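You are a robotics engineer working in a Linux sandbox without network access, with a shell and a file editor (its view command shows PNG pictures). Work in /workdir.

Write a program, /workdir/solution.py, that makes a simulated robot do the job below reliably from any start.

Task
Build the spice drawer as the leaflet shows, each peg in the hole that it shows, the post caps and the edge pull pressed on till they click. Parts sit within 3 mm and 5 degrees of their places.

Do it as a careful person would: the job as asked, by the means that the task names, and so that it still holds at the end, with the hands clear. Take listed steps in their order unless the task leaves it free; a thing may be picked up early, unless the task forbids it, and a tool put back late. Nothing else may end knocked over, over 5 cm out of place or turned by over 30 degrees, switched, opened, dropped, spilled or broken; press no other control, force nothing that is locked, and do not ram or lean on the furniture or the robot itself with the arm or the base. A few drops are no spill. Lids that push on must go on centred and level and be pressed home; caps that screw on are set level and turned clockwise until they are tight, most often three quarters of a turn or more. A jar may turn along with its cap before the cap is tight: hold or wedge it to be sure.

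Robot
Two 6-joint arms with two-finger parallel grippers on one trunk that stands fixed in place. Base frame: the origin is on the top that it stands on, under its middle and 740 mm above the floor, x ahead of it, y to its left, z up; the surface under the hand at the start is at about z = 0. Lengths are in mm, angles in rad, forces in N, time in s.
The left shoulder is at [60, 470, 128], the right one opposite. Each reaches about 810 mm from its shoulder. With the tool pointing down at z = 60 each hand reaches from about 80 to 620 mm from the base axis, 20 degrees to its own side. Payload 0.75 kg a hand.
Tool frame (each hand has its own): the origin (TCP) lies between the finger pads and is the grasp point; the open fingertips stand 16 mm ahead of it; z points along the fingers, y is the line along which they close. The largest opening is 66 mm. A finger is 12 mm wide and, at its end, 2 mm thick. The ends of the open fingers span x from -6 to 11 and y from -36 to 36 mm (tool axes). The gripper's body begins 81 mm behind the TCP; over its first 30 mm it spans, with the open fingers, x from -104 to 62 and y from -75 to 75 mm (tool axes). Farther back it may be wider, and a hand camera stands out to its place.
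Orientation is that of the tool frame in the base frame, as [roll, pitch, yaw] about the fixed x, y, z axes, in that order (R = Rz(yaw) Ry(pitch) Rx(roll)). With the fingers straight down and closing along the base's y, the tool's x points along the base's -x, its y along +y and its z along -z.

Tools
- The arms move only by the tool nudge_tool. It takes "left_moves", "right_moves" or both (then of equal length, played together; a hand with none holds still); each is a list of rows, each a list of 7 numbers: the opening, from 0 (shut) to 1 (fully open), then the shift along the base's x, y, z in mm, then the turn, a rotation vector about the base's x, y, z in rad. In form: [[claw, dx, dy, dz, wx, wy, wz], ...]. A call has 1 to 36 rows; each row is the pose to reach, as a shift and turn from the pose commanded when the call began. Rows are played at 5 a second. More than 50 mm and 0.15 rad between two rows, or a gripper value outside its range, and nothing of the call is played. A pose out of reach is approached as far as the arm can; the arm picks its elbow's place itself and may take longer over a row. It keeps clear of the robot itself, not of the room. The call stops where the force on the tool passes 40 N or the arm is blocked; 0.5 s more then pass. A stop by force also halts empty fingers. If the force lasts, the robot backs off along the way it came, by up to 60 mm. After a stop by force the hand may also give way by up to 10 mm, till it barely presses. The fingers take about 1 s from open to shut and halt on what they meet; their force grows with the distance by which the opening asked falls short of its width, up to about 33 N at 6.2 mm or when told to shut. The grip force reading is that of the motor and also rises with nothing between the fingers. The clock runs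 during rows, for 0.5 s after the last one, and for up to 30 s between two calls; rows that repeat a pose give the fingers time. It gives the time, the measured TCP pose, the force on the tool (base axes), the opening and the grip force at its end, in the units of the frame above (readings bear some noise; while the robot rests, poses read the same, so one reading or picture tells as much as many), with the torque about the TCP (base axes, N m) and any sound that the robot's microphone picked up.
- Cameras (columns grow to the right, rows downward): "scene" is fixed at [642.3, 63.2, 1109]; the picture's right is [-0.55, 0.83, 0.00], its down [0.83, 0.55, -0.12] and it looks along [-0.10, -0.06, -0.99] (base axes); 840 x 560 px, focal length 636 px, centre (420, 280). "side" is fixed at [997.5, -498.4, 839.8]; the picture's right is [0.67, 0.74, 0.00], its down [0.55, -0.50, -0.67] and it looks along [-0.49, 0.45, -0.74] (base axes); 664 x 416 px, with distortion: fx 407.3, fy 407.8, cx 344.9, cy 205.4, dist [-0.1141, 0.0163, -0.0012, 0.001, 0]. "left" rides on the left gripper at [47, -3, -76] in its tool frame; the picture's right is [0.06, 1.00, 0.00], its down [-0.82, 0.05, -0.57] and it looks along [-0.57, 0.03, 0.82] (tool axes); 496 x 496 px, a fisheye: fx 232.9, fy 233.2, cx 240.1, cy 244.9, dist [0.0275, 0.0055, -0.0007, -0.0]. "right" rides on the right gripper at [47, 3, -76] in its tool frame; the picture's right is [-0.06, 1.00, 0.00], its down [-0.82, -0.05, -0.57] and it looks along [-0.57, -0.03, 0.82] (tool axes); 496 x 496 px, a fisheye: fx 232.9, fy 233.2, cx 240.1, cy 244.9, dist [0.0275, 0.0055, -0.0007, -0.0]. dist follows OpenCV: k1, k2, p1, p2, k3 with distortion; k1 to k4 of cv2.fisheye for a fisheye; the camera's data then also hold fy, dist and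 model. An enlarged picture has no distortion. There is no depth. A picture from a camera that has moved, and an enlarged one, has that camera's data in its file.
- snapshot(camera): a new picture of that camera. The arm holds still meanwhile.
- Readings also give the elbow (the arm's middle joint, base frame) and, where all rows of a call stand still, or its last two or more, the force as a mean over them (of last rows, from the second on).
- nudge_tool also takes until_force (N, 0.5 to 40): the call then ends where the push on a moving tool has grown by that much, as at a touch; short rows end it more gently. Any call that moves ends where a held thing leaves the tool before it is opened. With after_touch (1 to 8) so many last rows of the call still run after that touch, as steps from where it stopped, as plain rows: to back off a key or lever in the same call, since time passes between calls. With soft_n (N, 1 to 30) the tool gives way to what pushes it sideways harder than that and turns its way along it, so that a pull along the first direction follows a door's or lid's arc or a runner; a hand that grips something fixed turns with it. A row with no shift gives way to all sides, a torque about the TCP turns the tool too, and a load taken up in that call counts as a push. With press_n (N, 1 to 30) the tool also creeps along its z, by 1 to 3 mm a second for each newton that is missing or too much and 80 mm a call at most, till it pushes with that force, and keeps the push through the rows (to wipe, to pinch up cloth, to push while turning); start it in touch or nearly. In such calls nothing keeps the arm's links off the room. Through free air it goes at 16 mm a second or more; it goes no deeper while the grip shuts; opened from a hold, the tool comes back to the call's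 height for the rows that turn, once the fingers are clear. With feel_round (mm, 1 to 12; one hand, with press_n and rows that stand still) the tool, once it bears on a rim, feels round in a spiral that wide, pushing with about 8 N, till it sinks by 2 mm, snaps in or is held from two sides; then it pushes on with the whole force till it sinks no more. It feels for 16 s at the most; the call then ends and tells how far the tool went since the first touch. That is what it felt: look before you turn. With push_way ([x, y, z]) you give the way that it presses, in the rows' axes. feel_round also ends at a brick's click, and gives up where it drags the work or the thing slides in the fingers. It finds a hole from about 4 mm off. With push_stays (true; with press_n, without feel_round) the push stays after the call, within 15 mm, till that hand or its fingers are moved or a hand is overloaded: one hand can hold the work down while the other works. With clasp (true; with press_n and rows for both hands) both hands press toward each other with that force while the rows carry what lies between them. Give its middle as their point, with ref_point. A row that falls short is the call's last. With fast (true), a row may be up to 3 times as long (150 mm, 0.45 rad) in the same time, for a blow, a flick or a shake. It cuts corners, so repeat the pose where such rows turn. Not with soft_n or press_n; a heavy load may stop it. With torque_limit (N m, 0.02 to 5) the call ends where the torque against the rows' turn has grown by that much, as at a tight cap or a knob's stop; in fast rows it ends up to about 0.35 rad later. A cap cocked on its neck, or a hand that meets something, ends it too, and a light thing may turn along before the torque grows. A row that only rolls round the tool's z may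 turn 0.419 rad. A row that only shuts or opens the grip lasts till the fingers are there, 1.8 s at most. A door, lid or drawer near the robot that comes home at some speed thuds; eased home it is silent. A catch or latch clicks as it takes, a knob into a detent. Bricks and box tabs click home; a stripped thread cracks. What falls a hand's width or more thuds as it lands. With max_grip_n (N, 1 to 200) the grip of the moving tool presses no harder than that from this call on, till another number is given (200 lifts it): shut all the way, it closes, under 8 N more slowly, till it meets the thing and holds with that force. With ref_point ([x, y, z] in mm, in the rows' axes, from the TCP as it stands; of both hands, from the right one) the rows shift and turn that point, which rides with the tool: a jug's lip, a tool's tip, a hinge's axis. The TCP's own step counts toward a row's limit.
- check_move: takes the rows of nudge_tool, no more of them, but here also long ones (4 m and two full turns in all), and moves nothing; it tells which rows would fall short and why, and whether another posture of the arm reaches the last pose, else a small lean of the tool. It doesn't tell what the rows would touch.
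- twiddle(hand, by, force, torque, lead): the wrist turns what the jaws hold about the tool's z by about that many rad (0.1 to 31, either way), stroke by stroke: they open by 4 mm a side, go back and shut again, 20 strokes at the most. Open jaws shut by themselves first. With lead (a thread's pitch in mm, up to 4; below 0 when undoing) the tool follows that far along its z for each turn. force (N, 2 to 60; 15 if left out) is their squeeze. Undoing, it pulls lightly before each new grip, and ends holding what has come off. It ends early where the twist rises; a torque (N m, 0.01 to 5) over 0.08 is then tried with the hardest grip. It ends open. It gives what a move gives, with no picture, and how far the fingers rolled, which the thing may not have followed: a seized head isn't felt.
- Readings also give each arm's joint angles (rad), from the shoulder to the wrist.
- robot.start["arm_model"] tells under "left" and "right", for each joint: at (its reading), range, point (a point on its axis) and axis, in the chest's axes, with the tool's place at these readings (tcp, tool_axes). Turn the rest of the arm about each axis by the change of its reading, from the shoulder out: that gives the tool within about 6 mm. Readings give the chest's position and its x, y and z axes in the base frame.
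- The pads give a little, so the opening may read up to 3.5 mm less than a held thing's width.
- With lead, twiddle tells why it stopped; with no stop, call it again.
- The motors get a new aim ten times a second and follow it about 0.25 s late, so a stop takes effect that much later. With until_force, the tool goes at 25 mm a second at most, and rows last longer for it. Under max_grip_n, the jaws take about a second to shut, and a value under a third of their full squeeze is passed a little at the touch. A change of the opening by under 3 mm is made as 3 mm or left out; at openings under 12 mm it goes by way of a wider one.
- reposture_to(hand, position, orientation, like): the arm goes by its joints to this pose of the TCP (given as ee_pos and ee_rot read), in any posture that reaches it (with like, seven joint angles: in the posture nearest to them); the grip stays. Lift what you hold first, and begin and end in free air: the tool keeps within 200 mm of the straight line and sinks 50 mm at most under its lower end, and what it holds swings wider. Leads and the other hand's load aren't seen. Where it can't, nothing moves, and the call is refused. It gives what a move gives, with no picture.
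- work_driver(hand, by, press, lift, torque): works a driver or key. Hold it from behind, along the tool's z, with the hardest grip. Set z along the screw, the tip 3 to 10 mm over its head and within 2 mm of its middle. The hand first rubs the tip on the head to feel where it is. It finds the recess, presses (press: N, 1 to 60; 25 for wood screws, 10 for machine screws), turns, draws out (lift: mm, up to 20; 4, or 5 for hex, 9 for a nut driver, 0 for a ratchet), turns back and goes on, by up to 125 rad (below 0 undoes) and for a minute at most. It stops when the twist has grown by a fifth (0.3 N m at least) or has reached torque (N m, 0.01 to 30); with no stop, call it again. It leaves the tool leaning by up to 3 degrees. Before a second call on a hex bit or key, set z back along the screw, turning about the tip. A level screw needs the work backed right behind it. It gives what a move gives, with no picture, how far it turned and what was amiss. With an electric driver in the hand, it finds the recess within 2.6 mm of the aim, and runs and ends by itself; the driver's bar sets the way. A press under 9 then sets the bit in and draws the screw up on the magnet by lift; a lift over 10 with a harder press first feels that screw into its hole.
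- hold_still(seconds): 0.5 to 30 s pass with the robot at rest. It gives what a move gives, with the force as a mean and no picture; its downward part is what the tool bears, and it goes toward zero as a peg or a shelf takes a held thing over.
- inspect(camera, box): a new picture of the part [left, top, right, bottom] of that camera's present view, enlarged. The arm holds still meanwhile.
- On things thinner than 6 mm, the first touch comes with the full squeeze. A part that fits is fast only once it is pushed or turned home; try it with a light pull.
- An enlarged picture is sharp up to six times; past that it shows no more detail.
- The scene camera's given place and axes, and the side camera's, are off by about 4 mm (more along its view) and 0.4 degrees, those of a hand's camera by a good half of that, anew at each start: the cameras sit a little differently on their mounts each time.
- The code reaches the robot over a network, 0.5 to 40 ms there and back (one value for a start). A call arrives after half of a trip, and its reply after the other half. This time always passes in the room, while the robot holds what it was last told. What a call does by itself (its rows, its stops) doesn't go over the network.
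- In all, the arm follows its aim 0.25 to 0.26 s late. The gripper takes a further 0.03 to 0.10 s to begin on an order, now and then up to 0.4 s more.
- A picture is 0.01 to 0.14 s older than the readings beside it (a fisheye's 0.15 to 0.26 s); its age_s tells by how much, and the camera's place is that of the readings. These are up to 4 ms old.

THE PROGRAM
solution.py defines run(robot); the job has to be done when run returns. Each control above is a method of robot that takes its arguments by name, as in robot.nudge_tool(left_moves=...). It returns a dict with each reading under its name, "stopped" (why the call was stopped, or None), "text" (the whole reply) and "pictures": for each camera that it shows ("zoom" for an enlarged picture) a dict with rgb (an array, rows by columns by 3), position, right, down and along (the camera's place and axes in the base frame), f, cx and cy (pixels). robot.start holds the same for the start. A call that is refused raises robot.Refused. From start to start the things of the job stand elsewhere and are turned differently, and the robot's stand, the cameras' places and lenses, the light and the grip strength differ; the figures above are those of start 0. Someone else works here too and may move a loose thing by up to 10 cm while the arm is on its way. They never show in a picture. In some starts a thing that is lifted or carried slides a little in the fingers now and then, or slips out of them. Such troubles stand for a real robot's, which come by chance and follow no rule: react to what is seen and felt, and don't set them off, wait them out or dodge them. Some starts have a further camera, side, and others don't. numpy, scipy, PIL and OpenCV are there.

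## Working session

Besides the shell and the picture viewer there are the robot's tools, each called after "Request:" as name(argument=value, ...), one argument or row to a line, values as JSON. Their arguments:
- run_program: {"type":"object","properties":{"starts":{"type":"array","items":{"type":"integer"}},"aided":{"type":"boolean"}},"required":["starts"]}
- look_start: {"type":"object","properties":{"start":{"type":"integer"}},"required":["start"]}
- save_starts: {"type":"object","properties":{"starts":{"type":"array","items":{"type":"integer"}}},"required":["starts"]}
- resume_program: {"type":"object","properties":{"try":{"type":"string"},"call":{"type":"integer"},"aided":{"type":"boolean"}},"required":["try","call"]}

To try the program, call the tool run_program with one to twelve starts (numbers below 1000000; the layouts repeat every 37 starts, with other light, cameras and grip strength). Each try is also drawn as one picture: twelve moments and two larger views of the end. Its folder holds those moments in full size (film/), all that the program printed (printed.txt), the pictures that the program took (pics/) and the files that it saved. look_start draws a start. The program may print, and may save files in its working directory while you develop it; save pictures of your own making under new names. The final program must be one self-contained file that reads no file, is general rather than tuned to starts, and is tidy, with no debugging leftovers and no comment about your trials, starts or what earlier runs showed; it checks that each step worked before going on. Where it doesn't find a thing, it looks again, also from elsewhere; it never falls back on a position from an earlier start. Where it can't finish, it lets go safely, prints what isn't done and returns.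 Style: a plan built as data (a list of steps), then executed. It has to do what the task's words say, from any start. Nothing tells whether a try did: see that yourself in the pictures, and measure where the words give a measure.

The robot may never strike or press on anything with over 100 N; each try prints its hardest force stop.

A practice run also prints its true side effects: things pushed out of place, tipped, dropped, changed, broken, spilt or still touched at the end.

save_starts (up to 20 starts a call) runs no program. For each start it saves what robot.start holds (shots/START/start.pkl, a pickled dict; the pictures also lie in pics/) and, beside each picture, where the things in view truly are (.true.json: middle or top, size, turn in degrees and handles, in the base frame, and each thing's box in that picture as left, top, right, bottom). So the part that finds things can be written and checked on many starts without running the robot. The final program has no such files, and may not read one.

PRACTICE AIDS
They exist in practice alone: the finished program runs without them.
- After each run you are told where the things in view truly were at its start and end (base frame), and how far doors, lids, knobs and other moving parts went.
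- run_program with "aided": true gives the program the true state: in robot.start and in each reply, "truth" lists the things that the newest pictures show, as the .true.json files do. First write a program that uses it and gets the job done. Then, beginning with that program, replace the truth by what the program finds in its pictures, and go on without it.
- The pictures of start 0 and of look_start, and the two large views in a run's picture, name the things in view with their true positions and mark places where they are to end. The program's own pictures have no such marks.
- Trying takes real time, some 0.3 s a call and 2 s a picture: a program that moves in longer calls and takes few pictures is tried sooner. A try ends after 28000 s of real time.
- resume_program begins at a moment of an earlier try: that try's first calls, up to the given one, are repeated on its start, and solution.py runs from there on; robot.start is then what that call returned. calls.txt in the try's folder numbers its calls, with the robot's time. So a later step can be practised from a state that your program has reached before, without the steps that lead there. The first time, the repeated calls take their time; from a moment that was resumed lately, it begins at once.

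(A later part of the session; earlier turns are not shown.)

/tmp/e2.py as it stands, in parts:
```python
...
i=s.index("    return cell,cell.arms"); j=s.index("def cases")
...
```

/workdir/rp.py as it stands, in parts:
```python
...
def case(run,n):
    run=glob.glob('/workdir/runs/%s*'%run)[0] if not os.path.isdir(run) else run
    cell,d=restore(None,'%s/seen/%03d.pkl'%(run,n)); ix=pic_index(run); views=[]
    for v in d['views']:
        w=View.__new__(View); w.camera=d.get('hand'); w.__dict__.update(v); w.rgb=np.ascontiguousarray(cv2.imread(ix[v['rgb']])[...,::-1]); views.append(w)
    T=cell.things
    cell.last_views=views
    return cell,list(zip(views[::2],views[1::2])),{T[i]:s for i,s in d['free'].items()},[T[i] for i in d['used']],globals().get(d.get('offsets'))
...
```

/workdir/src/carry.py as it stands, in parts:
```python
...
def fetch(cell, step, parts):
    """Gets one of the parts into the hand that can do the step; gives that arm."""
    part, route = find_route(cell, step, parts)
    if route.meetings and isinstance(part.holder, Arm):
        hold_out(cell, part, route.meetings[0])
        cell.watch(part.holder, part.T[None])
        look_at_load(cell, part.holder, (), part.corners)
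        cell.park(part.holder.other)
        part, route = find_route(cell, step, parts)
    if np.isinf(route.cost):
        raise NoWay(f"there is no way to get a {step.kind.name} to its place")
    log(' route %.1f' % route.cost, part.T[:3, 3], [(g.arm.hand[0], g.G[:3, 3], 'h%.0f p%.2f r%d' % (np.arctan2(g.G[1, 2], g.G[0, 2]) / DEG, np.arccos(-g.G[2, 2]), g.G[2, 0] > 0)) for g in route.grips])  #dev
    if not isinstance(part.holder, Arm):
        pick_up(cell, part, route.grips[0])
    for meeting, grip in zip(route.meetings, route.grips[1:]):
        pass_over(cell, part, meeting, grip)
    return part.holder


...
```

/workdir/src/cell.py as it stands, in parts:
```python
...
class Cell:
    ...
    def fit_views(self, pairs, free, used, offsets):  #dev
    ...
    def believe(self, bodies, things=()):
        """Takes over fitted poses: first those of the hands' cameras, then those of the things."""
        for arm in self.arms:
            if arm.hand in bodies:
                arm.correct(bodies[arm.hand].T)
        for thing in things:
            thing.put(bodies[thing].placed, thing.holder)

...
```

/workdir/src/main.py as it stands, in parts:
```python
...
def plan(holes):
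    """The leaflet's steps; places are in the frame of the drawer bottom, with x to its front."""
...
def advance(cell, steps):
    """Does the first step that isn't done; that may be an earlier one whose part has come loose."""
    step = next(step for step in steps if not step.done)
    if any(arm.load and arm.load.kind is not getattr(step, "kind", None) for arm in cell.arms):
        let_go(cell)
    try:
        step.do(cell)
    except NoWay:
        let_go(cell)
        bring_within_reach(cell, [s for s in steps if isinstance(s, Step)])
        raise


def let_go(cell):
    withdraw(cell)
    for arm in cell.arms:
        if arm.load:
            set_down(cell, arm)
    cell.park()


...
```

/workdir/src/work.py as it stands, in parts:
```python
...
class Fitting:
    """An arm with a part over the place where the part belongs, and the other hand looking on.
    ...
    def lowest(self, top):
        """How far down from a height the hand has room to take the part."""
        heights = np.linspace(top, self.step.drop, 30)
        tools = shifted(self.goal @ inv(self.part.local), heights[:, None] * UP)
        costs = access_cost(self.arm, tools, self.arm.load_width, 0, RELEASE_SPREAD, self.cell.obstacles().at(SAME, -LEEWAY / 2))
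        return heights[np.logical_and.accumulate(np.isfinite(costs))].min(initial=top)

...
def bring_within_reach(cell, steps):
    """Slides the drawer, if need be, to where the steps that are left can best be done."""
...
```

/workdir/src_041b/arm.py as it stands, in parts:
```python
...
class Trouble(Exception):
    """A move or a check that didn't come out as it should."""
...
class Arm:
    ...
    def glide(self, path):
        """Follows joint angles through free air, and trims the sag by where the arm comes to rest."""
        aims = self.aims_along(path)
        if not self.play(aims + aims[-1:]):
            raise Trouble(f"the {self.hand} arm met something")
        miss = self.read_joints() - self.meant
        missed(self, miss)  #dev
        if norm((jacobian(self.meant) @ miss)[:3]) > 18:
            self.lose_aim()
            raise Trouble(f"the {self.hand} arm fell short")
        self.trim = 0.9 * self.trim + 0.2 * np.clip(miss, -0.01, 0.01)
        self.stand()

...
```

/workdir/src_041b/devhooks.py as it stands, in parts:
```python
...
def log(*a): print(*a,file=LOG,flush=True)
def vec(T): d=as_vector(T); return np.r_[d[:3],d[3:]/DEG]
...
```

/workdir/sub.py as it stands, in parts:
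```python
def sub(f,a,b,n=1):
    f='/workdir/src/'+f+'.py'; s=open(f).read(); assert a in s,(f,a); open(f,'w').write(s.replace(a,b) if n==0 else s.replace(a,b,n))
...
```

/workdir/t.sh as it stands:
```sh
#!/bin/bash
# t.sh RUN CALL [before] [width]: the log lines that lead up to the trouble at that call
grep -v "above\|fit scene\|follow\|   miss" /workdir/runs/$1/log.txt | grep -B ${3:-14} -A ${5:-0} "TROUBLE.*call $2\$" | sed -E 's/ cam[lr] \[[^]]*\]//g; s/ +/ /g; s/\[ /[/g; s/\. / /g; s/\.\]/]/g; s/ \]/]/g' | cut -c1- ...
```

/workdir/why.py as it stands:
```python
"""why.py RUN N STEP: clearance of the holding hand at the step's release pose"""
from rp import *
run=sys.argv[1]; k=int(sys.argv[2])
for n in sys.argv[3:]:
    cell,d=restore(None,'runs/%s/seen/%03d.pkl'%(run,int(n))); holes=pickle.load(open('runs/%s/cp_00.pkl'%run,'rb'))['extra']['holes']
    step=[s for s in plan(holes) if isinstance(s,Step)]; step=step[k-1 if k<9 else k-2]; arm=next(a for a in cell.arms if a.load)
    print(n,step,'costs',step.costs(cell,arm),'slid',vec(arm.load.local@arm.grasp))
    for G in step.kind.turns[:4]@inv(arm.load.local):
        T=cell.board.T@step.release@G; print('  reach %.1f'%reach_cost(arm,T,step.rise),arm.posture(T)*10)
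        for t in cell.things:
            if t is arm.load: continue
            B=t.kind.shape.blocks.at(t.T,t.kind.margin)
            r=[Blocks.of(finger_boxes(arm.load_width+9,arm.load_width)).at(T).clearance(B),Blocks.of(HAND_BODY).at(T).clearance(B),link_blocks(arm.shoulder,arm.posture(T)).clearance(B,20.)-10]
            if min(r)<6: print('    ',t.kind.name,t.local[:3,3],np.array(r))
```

```bash
cd /workdir && ./t.sh 041_start75 356 6 200 8; ./t.sh 041_start66 826 8 200 3;  ./t.sh 041_start65 960 6 200 12; ./t.sh 041_start68 1411 6 200 4; ./t.sh 041_start69 1388 5 200 8;
```

```text
STEP 5 the post at (108, -128) on the drawer bottom
 route 3.9 [411 353.4 19] [('l', array([0 , 4.8, 26.1]), 'h-90 p1.18 r0'), ('r', array([-3.5, 0 , 77.2]), 'h0 p0.92 r0')]
 #83 hand l drawer 0.84/166 post 0.93/487 [-0.1 -0.5 0.1 0.6 0.1 -0] err[1.9 -3.5 0.3]
 #84 hand l drawer 0.79/131 post 0.90/523 [-0 0.4 0.1 -0.1 -0.2 -0.3] err[1.8 -3 0.4]
 closed l 20.9 off [-1.6 1 -2 0.1 0.1 0.6] F 33.4
 #85 hand r post 0.33/367 [-8.3 -3.2 -8 0.4 -0.2 -0.8] err[3.4 -8.9 2.5]
TROUBLE the post can't be made out for the hand-over call 356
 #86 at the trouble
 watch 2.8 [-154 -84.9 130.7] y [0.9 0.3 -0.4]
 #96 hand l r post 0.78/1010 [-10.1 0.1 -10.3 -0.1 -7.6 -0.1] err[1.6 -2.7 1.5]
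 route 10.6 [352.2 -62.1 166] [('l', array([-0.1, -3.5, 37.4]), 'h-90 p1.05 r0'), ('r', array([5.2, -0 , 8.5]), 'h180 p2.49 r0'), ('l', array([-0 , -5.7, 44.8]), 'h90 p1.44 r0'), ('r', array([-2.8, 0 
 #97 hand r post 0.83/195 [1.7 -1.7 -2.3 -0.2 0.5 0.4] err[0.9 1 -1.3]
 #98 hand r post 0.84/188 [-1 0.3 0.9 -0.1 -0.9 -0.5] err[3 -1 2.5]
 closed r 21.2 off [0.1 -0.9 -0.7 -0.1 -0.1 -0.2] F 32.9
 #99 hand l post 0.95/216 [-0.7 -0.6 2.9 0.3 0.1 0.3] err[1.7 -3.5 -0.4]
 look [0.6 -0.4 0.1] tilt [-0.6 -0 -0] F [-1.4 -0.3 6.6] call 808
 #190 hand r l drawer 0.84/867 peg 0.77/396 [0.3 -0.4 -0 -0.4 -0.1 -0] err[0.2 -1.6 -0.1]
 seat peg 0.77/396 [0.3 -0.4 -0 -0.4 -0.1 -0]
== checkpoint 02 call 818 robot time 1223.6 real 1600 cpu 216
STEP 2 the peg at (-22, 30) on the drawer bottom
 route 0.0 [220.6 -303.6 11.2] [('r', array([0.3, -1.2, 32.2]), 'h105 p0.52 r0')]
 #192 hand r drawer 0.78/16 peg 0.61/264 [-3.4 2.3 -0 -1.4 0.3 -0] err[-1.7 -0.7 -0.9]
 #193 hand r drawer 0.73/6 rack 0.38/78 peg 0.78/266 [-0.4 1.9 -0 0.9 0.1 -0] err[-2.1 0.8 -1]
TROUBLE things aren't where they were call 826
 #194 at the trouble
 route 0.6 [220.6 -303.6 11.2] [('r', array([-3.6, 2.1, 30.7]), 'h-30 p1.05 r0')]
 travel r [1.7 0.1 2.3 -0.6 1.5 2.6] vias 3 short 15.3 [30 28.6]
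 seat plain side panel 0.85/443 [-0.7 -0.5 -0.3 -0.3 -0.2 0.2]
== checkpoint 12 call 955 robot time 1357.7 real 1948 cpu 265
STEP 12 the oak front panel at (108, 0) on the drawer bottom
 route 3.1 [285.9 -398.7 0.8] [('r', array([-46 , -0 , 56.6]), 'h0 p0.92 r1')]
 #254 hand r drawer 0.75/42 oak 0.80/469 [-0.2 -0.8 0 -0.4 -0.2 -0.2] err[0.8 -5.6 0.9]
 marks oak front panel [-8.4 21.2]
TROUBLE the oak front panel stands the other way round call 960
 #255 at the trouble
 route 9.7 [286.1 -398.4 0.8] [('r', array([-23.6, 0 , 53.8]), 'h0 p0.26 r0'), ('l', array([-24.4, -0 , 5.7]), 'h0 p2.75 r1'), ('r', array([-46 , -0 , 62.6]), 'h0 p0.92 r1')]
 #284 hand r oak 0.78/459 [0 -1 -0.1 -0.3 -0.1 -0] err[3.5 -3.1 0.8]
 marks oak front panel [-1.1 -10.6]
 #285 hand r oak 0.77/464 [0.7 -0.5 -0.1 -0.1 0.1 -0.1] err[3.5 -3.9 0.7]
 closed r 15.6 off [-0.5 0.7 -0.6 -0 0 -0.1] F 30.2
 #286 hand l oak 0.84/443 [0.8 1.9 1.2 0.9 -0.4 -0.3] err[5.7 -5.6 -1.8]
 #287 hand l oak 0.87/411 [0.3 0 0 0 0.2 -0.2] err[4.9 -3.8 -3.8]
 closed l 15.6 off [0.5 0 -0.4 0.1 0.2 0.2] F 30.1
 #288 hand r oak 0.69/460 [1.4 -0.1 2.4 -0.4 -0.1 -0.1] err[5.2 -2.3 -0.3]
 #289 hand r oak 0.70/483 [-0.3 0.5 -0.4 0 -0.2 0.3] err[3.4 -4 -2.2]
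 closed r 15.6 off [-3.2 -0.2 -2 0.4 -0.3 -0.2] F 30.1
 route 6.4 [550.8 136.7 27.1] [('l', array([0 , 6.5, 10.7]), 'h-90 p0.92 r0')]
 #273 hand l drawer 0.81/263 cap 0.84/193 [-0.3 -1.4 0.1 -0.8 0 -0.6]
 marks cap [-0 -17.9]
 #274 hand l drawer 0.76/231 cap 0.82/211 [-0.3 0.1 0 -0.4 0 -0.5]
 closed l 27.5 off [0.7 -0.9 0 0.1 0.1 -0.2] F 33.2
 ! 1411 nudge_tool ['stopped in row 7 (left hand): the held thing left the tool; the commanded pose is now the measured one']
TROUBLE the left arm met something call 1411
 #275 at the trouble
 route 6.4 [550.7 190.7 27.1] [('l', array([0 , 6.5, 10.7]), 'h-90 p0.92 r0')]
 #284 hand l drawer 0.65/213 cap 0.80/232 [0.1 -2 0.2 -0.2 0 -0.7]
 marks cap [-0 -0]
 #281 hand l drawer 0.80/102 cap 0.76/258 [-0.3 0.2 -0.1 -0.5 -0.1 -0.8]
 closed l 27.6 off [0.6 -2.2 -0.2 0.3 0.2 -0.5] F 32.6
 watch 5.2 [-74.5 -262.7 57.3] y [0.2 1 -0]
 #282 hand l r drawer 0.66/12 cap 0.67/358 [4 -0 0.9 0.3 11 0.2]
 look [0.7 -2.5 51.5] tilt [10.5 -0.3 0.2] F [4.3 -2.8 -0.1] call 1388
TROUBLE the cap has slid too far in the fingers call 1388
 #283 at the trouble
 stance [-10.2 1.5 -0 -0 -0 34.4] 7.9 room 7.0 as is 18.5
 pinch left 0.3 [-30 148 -10] [0 -3 -9.6]
 pinch right 0.3 [0 -148 -10] [0.7 3.8 -9.2]
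 #292 hand l drawer 0.65/239
 #293 hand r drawer 0.67/245
 tips [array([-28.7, 142.9, -10.6]), array([0.9, -143.9, -11.7])] [array([-3.4, 4.2, 0]), array([-3.6, -5.3, 0.8])] [array([0., 0., 0]), array([0., 0., 0])]
 tips [array([-28.5, 142.7, -10.6]), array([1.3, -143.8, -11.9])] [array([-0.3, 7.3, 2.1]), array([-4 , -9.4, 0])] [array([0., 0., 0]), array([0., 0., 0])]
```

```bash
cd /workdir && for f in runs/0*/log.txt; do awk -v f=${f:5:12} '/^STEP/{s=$0} /left the tool|thud|slipped out/{print f, substr(s,1,36), substr($0,1,110)}' $f; done | cut -c1-170 | head -50; ls -d runs/*start* | wc -l; for f in runs/0*/log.txt; do grep -c "^STEP" $f; done | awk '{s+=$1} END {print s}'
```

```text
027_start2/l STEP 7 post [ 108. -128.]    ! 289 nudge_tool ["left joints allow a turn about the tool's z of: [3.491, -2.618]", 'heard: thud, thud, th
027_start2/l STEP 9 oak front panel [108.   0.]    ! 314 nudge_tool ["right joints allow a turn about the tool's z of: [0.873, -5.061]", 'heard: thud']
028_start2/l  {'stopped': None, 'time': 501.3, 'left_ee_pos': [417.9, 144.4, 58.2], 'left_ee_rot': [3.131, -0.033, 2.84], 'l
036_start49/ STEP 10 the plain side panel at (0,     ! 584 nudge_tool ["left joints allow a turn about the tool's z of: [2.443, -3.491]", 'heard: thud', 'stoppe
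036_start51/ STEP 0 the peg at (-66, 64) on the d    ! 70 nudge_tool ["left joints allow a turn about the tool's z of: [4.363, -1.745]", 'heard: thud', 'stopped
036_start51/ STEP 4 the post at (108, -128) on th    ! 600 nudge_tool ["right joints allow a turn about the tool's z of: [3.142, -2.967]", 'stopped in row 13 (r
038_start54/ STEP 20 the edge pull at (108, 0) on    ! 2062 nudge_tool ["right joints allow a turn about the tool's z of: [0.873, -5.061]", 'stopped in row 4 (r
038_start54/ STEP 20 the edge pull at (108, 0) on TROUBLE the edge pull slipped out of the fingers call 2062
038_start57/ STEP 20 the edge pull at (108, 0) on    ! 1889 nudge_tool ["right joints allow a turn about the tool's z of: [0.873, -5.061]", 'stops so far: 4', '
038_start57/ STEP 20 the edge pull at (108, 0) on TROUBLE the edge pull slipped out of the fingers call 1889
038_start60/ STEP 20 the edge pull at (108, 0) on    ! 2050 nudge_tool ["right joints allow a turn about the tool's z of: [0.873, -5.061]", 'heard: snap', 'stop
038_start60/ STEP 20 the edge pull at (108, 0) on TROUBLE the edge pull slipped out of the fingers call 2050
038_start61/ STEP 13 the long divider at (-2, 0)     ! 1067 nudge_tool ["right joints allow a turn about the tool's z of: [1.396, -4.712]", 'heard: thud', 'stop
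041_start67/ STEP 4 the peg at (66, 30) on the dr    ! 505 nudge_tool ['heard: thud, thud']
041_start68/ STEP 18 the cap at (108, 128) on the    ! 1411 nudge_tool ['stopped in row 7 (left hand): the held thing left the tool; the commanded pose is now t
041_start68/ STEP 21 the edge pull at (108, 0) on    ! 1626 nudge_tool ['stopped in row 4 (right hand): the held thing left the tool; the commanded pose is now 
041_start72/ STEP 0 the caps laid out    ! 91 nudge_tool ['heard: thud', 'stopped in row 11 (right hand): the held thing left the tool; the commande
041_start72/ STEP 12 the oak front panel at (108,    ! 1275 nudge_tool ['heard: thud']
101
565
```

```bash
cd /workdir && grep -B4 -A4 "! 584" runs/036_start49/log.txt | cut -c1-220; echo; grep -B4 -A6 "! 1067" runs/038_start61/log.txt | cut -c1-260; echo; grep -B3 -A3 "! 70 \|! 600 " runs/036_start51/log.txt | cut -c1-220;  grep -B3 -A2 "! 91 " runs/041_start72/log.txt | cut -c1-200
```

```text
  #172 hand left drawer 0.83/85 plain 0.35/336 [ 0.2 -0.   0.5  0.1 -0.2  0.4] err[15.2 -6.2  8. ] cam [-1.7 -0.1  0.1  0.1  0.2  0.2]
  #173 hand left drawer 0.82/86 plain 0.59/284 [ 1.2  0.2  3.4 -0.1  2.2  0.9] err[14.7 -5.9 12. ] cam [-1.8 -0.1  0.1  0.1  0.2  0.2]
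   look [-16.4   2.9  35.1] tilt [1.  8.6 0.8] F [-9.   7.9 28.5] call 579
TROUBLE the plain side panel didn't go home call 579
   ! 584 nudge_tool ["left joints allow a turn about the tool's z of: [2.443, -3.491]", 'heard: thud', 'stopped in row 4 (left hand): the held thing left the tool; the commanded pose is now the measured one']
TROUBLE the left arm met something call 584
  #174 fit scene 0.74/1329 [475.4 -28.   22.   -0.   -0.  -21.3]
  follow drawer bottom 0.74 [ 0.1 -0.   0.   0.  -0.  -0. ] from home [-28.8 -23.7   0.    0.   -0.  -20.8]
  #175 fit scene 0.81/2229 [ 528.8 -337.6    9.    -0.    -0.    -0.2]

  #228 hand r drawer 0.85/69 long 0.77/679 [ 0.3 -0.5  0.  -0.3  0.   0.1] err[6.3 3.5 0. ] camr [-0.3  0.1 -0.1 -0.1 -0.   0.2]
  ribs long divider [51.5 25.6]
  #229 hand r drawer 0.90/49 long 0.78/736 [ 0.1  0.2  0.1 -0.1  0.  -0.1] err[6.1 3.7 0.1] camr [-0.6 -0.6 -0.2 -0.   0.1  0. ]
  closed r 5.1 off [-0.6 -0.6 -0.5  0.2 -0.1  0.2] F 29.4
   ! 1067 nudge_tool ["right joints allow a turn about the tool's z of: [1.396, -4.712]", 'heard: thud', 'stopped in row 8 (right hand): the held thing left the tool; the commanded pose is now the measured one']
TROUBLE the right arm met something call 1067
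  #230 fit scene 0.76/2024 [473.4 -64.5  22.    0.    0.  -13.3]
  follow drawer bottom 0.76 [ 0. -0.  0.  0.  0. -0.] from home [-20.4  -2.6   0.    0.    0.  -18.4]
  #231 fit scene 0.72/1599 [ 530.6 -382.     9.    -0.    -0.    -0. ]
  follow rack 0.72 [-0.2 -0.1 -0.  -0.  -0.   0.1] 
  #232 fit scene 0.79/1352 [516.6 229.4  19.    0.   -0.   -0.2]

  closed l 16.6 off [-0.4 -0.3 -1.1  0.1  0.2 -0. ] F 32.6
  #32 hand left peg 0.76/246 [-0.4  0.3  0.6 -0.7  0.7 -0. ] err[-3.2 -0.5  0.9]
  #33 hand left peg 0.77/246 [-0.5  0.3  0.7 -0.7  0.7 -0. ] err[-3.2 -0.6  1. ]
   ! 70 nudge_tool ["left joints allow a turn about the tool's z of: [4.363, -1.745]", 'heard: thud', 'stopped in row 21 (left hand): the held thing left the tool; the commanded pose is now the measured one']
TROUBLE the left arm met something call 70
  #34 fit scene 0.88/530 [492.   -1.8  22.   -0.   -0.    2.3]
  follow drawer bottom 0.88 [-0. -0. -0. -0. -0. -0.] from home [-0.   0.1 -0.  -0.  -0.  -0. ]
--
  #175 hand right post 0.78/536 [-0.8  0.7  1.  -0.2  0.3 -0.1] err[-1.9 -0.5  0.6]
  #176 hand right post 0.75/527 [-0.6  0.2 -0.2  0.1  0.   0. ] err[-2.2 -1.  -0.4]
  closed r 20.9 off [ 1.3 -0.4 -0.3 -0.3  0.2 -0. ] F 32.8
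   ! 600 nudge_tool ["right joints allow a turn about the tool's z of: [3.142, -2.967]", 'stopped in row 13 (right hand): the held thing left the tool; the commanded pose is now the measured one']
TROUBLE the right arm met something call 600
  #177 fit scene 0.82/731 [492.   -1.7  22.   -0.   -0.    2.3]
  follow drawer bottom 0.82 [ 0. -0.  0. -0. -0.  0.] from home [-0.1  0.2 -0.  -0.  -0.   0. ]
  marks cap [ -0.  -19.5]
  #37 hand r drawer 0.91/366 cap 0.75/217 [ 1.7 -0.2 -0.   0.  -0.   0.1] camr [-0.9 -0.9  1.6 -0.3  0.3  0.1]
  closed r 27.6 off [ 2.3  0.4 -1.5 -0.2  0.4 -0. ] F 29.4
   ! 91 nudge_tool ['heard: thud', 'stopped in row 11 (right hand): the held thing left the tool; the commanded pose is now the measured one']
TROUBLE the right arm met something call 91
  #38 at the trouble
```

```bash
cd /workdir && grep -A40 "! 1067" runs/038_start61/log.txt | grep -v "fit scene" | cut -c1-200 | head -24; grep -c STEP runs/038_start61/log.txt; cat big.py | head -20
```

```text
   ! 1067 nudge_tool ["right joints allow a turn about the tool's z of: [1.396, -4.712]", 'heard: thud', 'stopped in row 8 (right hand): the held thing left the tool; the commanded pose is now the mea
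TROUBLE the right arm met something call 1067
  follow drawer bottom 0.76 [ 0. -0.  0.  0.  0. -0.] from home [-20.4  -2.6   0.    0.    0.  -18.4]
  follow rack 0.72 [-0.2 -0.1 -0.  -0.  -0.   0.1] 
  follow tray 0.79 [ 0. -0.  0.  0. -0.  0.] 
  #233 above back 0.85/286 [ 0.3 -0.9  0.  -0.1  0.   0.1] err[6.8 3.8 0. ] ribbed 0.79/271 [ 0.  -0.3 -0.   0.   0.   0.1] err[6.4 4.1 0. ] plain 0.97/198 [-0.  -0.5  0.  -0.2 -0.  -0.1] err[7.  3.5 
  #234 above short 0.71/240 [ 0.2  0.1 -0.   0.1 -0.   0. ] err[ 5.2  3.  -0. ] short 0.75/222 [-0.1  0.  -0.   0.1 -0.   0. ] err[ 6.4  2.8 -0. ] long 0.18/419 [-0.1  0.1  0.  -0.  -0.   0.6] err[53.
  #235 above cap 0.78/188 [-0.1 -0.  -0.   0.   0.   0.3] cap 0.79/204 [-0. -0. -0. -0. -0.  0.] cap 0.75/201 [-0.  0. -0. -0. -0. -0.] cap 0.78/190 [-0. -0. -0. -0.  0.  0.] edge 0.76/507 [-0.  0. -0
  ribs long divider [-0.   4.2]
  follow drawer bottom 0.76 [ 0. -0.  0.  0.  0.  0.] from home [-20.4  -2.6   0.    0.    0.  -18.4]
  stance [-10.6   2.   -0.   -0.   -0.    0.4] 5.6 room 9.9 as is 6.4
  pinch left 0.3 [-16.6 148.  -10. ] [ 0.  -4.8 -8.8]
  pinch right 0.4 [  11.6 -148.   -10. ] [ 0.   3.9 -9.2]
  #241 hand l drawer 0.92/3 caml [ 0.6 -0.2 -0.9 -0.3 -0.3 -0.1]
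  #242 hand r drawer 0.70/23 camr [ 0.5  1.8  0.1  0.5  0.  -0.2]
  tips [array([-16.9, 144. , -12.4]), array([  12.5, -144.1,  -11.3])] [array([-3.8,  6. ,  0.1]), array([-3.7, -5.3, -0.4])] [array([0., 0., 0.]), array([0., 0., 0.])]
  tips [array([-15.4, 143.9, -13.1]), array([  14.5, -144.3,  -11.4])] [array([0.5, 9.1, 1. ]), array([-3.8, -7.4,  0.9])] [array([0., 0., 0.]), array([0., 0., 0.])]
  tips [array([-14.7, 143.6, -15.3]), array([  16.7, -144.4,  -12.3])] [array([ 0. , 14. ,  3.5]), array([ -2.7, -10.7,   0.9])] [array([0., 0., 0.]), array([0., 0., 0.])]
  tips [array([-16. , 143.2, -15.1]), array([  13. , -144.1,  -15.6])] [array([ 9.3,  9.3, -0.3]), array([ -0.4, -11.3,  -1. ])] [array([0., 0., 0.]), array([0., 0., 0.])]
  slid 0.2 [-1.1 -0.3  0.   0.  -0.  -0.2]
  tips [array([-16. , 142.6, -15. ]), array([  15.6, -144.8,  -15.6])] [array([ 9.3, 10.1,  0.4]), array([ 2.5, -9.1, -3.3])] [array([ 0.2, -0.1,  0. ]), array([0.5, 0.2, 0. ])]
  slid 0.5 [ 0.3 -0.9  0.  -0.  -0.   0.4]
  tips [array([-16.3, 141.8, -15.2]), array([  15.7, -145.5,  -15.5])] [array([7.9, 9.2, 0.5]), array([  3.4, -10.4,  -4.8])] [array([ 0.3, -0. ,  0. ]), array([0.4, 0.4, 0. ])]
  slid 0.8 [ 0.2 -1.7  0.  -0.   0.   0.4]
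14
import sys,cv2,numpy as np
run=sys.argv[1]; k=[int(c) for c in sys.argv[2].split(',')]; rows=[]
for n in sys.argv[3:]:
    im=cv2.imread('/workdir/runs/%s/seen/%03d.jpg'%(run,int(n))); h=im.shape[0]
    for i in k:
        c=im[:,i*h:(i+1)*h]
        if c.shape[1]==h: c=cv2.resize(c,(560,560),interpolation=cv2.INTER_CUBIC); cv2.putText(c,n,(5,20),0,.6,(0,255,255),2); rows.append(c)
while len(rows)%3: rows.append(0*rows[0])
cv2.imwrite('/workdir/v/a.jpg',np.vstack([np.hstack(rows[i:i+3]) for i in range(0,len(rows),3)]),[1,90])
```

```bash
cd /workdir && grep -A12 "! 1067" runs/038_start61/log.txt | grep "#23[6-9]\|#240" | cut -c1-150; grep -A12 "! 1067" runs/038_start61/log.txt | grep "#234" | cut -c150-260; python3 -c "
import cv2,numpy as np
ims=[cv2.imread('runs/038_start61/seen/%d.jpg'%n) for n in (231,234)]
h=520; cv2.imwrite('v/a.jpg',np.hstack([cv2.resize(i,(int(i.shape[1]*h/i.shape[0]),h)) for i in ims]))"
```

```text
  #236 fit scene 0.78/301 [ 555.  -382.    17.   -62.9  -77.9   77.7]
  #237 fit scene 0.85/275 [ 502.2 -392.9   17.2  -74.6   60.5  -60.4]
ng 0.18/419 [-0.1  0.1  0.  -0.  -0.   0.6] err[53.   5.9  8. ]
```

View /workdir/v/a.jpg

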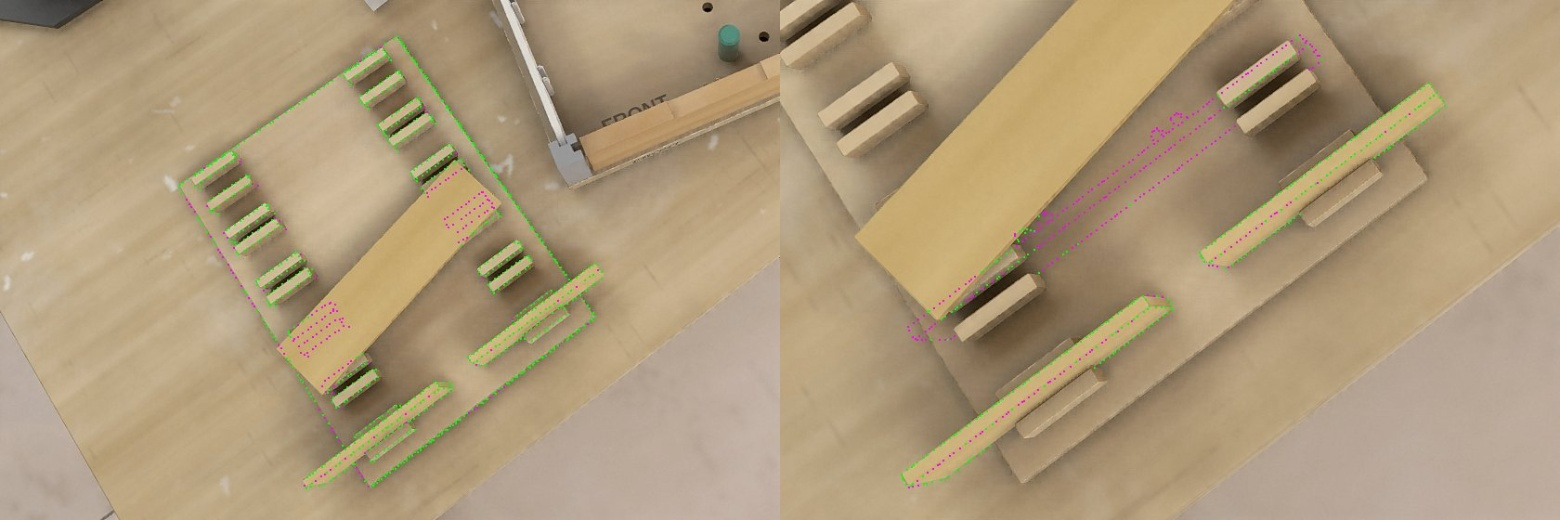

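```bash
cd /workdir && cat > ed.py <<'EOF'
from sub import *
sub('arm','''raise Trouble(f"the {self.hand} arm met something")''','''raise Trouble(f"a move of the {self.hand} arm was cut short ({self.link.now['stopped']})")''')
sub('main','''        let_go(cell)
        bring_within_reach(cell, [s for s in steps if isinstance(s, Step)])
        raise
''','''        if any(arm.load for arm in cell.arms):
            let_go(cell)
        else:
            bring_within_reach(cell, [s for s in steps if isinstance(s, Step)])
        raise
''')
sub('carry','there is no way to get a {step.kind.name}','there is no way to get the {step.kind.name}')
EOF
./py ed.py; sed -i 's/step=\[s for s in plan(holes) if isinstance(s,Step)\]; step=step\[k-1 if k<9 else k-2\]/step=plan(holes)[k]/' why.py; cat > t1.py <<'EOF'
from rp import *
import re
for run,call in (('041_start72',1096),('041_start66',1196),('041_start73',1046),('041_start65',1100)):
    L=open('runs/%s/log.txt'%run).read().split('\n'); n=None
    st=False
    for l in L:
        if l.startswith('STEP 12'): st=True
        m=re.match(r'  #(\d+) hand . . ',l)
        if m: n=int(m.group(1))
        if st and l.startswith('   lower'): break
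    cell,pairs,free,used,offs=case('runs/'+run,n); step=plan([(0,0)]*4)[13]; arm=next(a for a in cell.arms if a.load)
    cell.believe(cell.fit_views(pairs,free,used,offs),list(free))
    job=Fitting.__new__(Fitting); job.cell,job.arm,job.step,job.part,job.place=cell,arm,step,arm.load,step.place
    print(run,step,job.lowest(69),vec(job.part.local@arm.grasp))
EOF
./py t1.py; ./bd.sh run "" 99; grep -n NOTCH_HEIGHT src/shapes.py | head -1
```

```text
041_start72 the oak front panel at (108, 0) on the drawer bottom 16.655172413793103 [  4.2  -0.4  -1.7  -0.3 -11.1   1.1]
041_start66 the oak front panel at (108, 0) on the drawer bottom 11.896551724137929 [-1.6  0.1  2.2  0.  -7.9 -0.6]
041_start73 the oak front panel at (108, 0) on the drawer bottom 0.0 [-2.2  0.  -0.6 -0.5 -2.5 -0.4]
041_start65 the oak front panel at (108, 0) on the drawer bottom 0.0 [-4.3 -0.4 -2.9 -0.1 -1.6 -0.4]
187:RIB_HEIGHT, POST_HEIGHT, NOTCH_HEIGHT = 52.0, 80.0, 67.5
```

```bash
cd /workdir && sed -i 's/self.cell.obstacles().at(SAME, -LEEWAY \/ 2))/self.cell.obstacles())/' src/work.py && ./py t1.py && ./bd.sh run "" 99 && cp -r src src_051
```

```text
041_start72 the oak front panel at (108, 0) on the drawer bottom 19.03448275862069 [  4.2  -0.4  -1.7  -0.3 -11.1   1.1]
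041_start66 the oak front panel at (108, 0) on the drawer bottom 14.275862068965516 [-1.6  0.1  2.2  0.  -7.9 -0.6]
041_start73 the oak front panel at (108, 0) on the drawer bottom 0.0 [-2.2  0.  -0.6 -0.5 -2.5 -0.4]
041_start65 the oak front panel at (108, 0) on the drawer bottom 16.655172413793103 [-4.3 -0.4 -2.9 -0.1 -1.6 -0.4]
```

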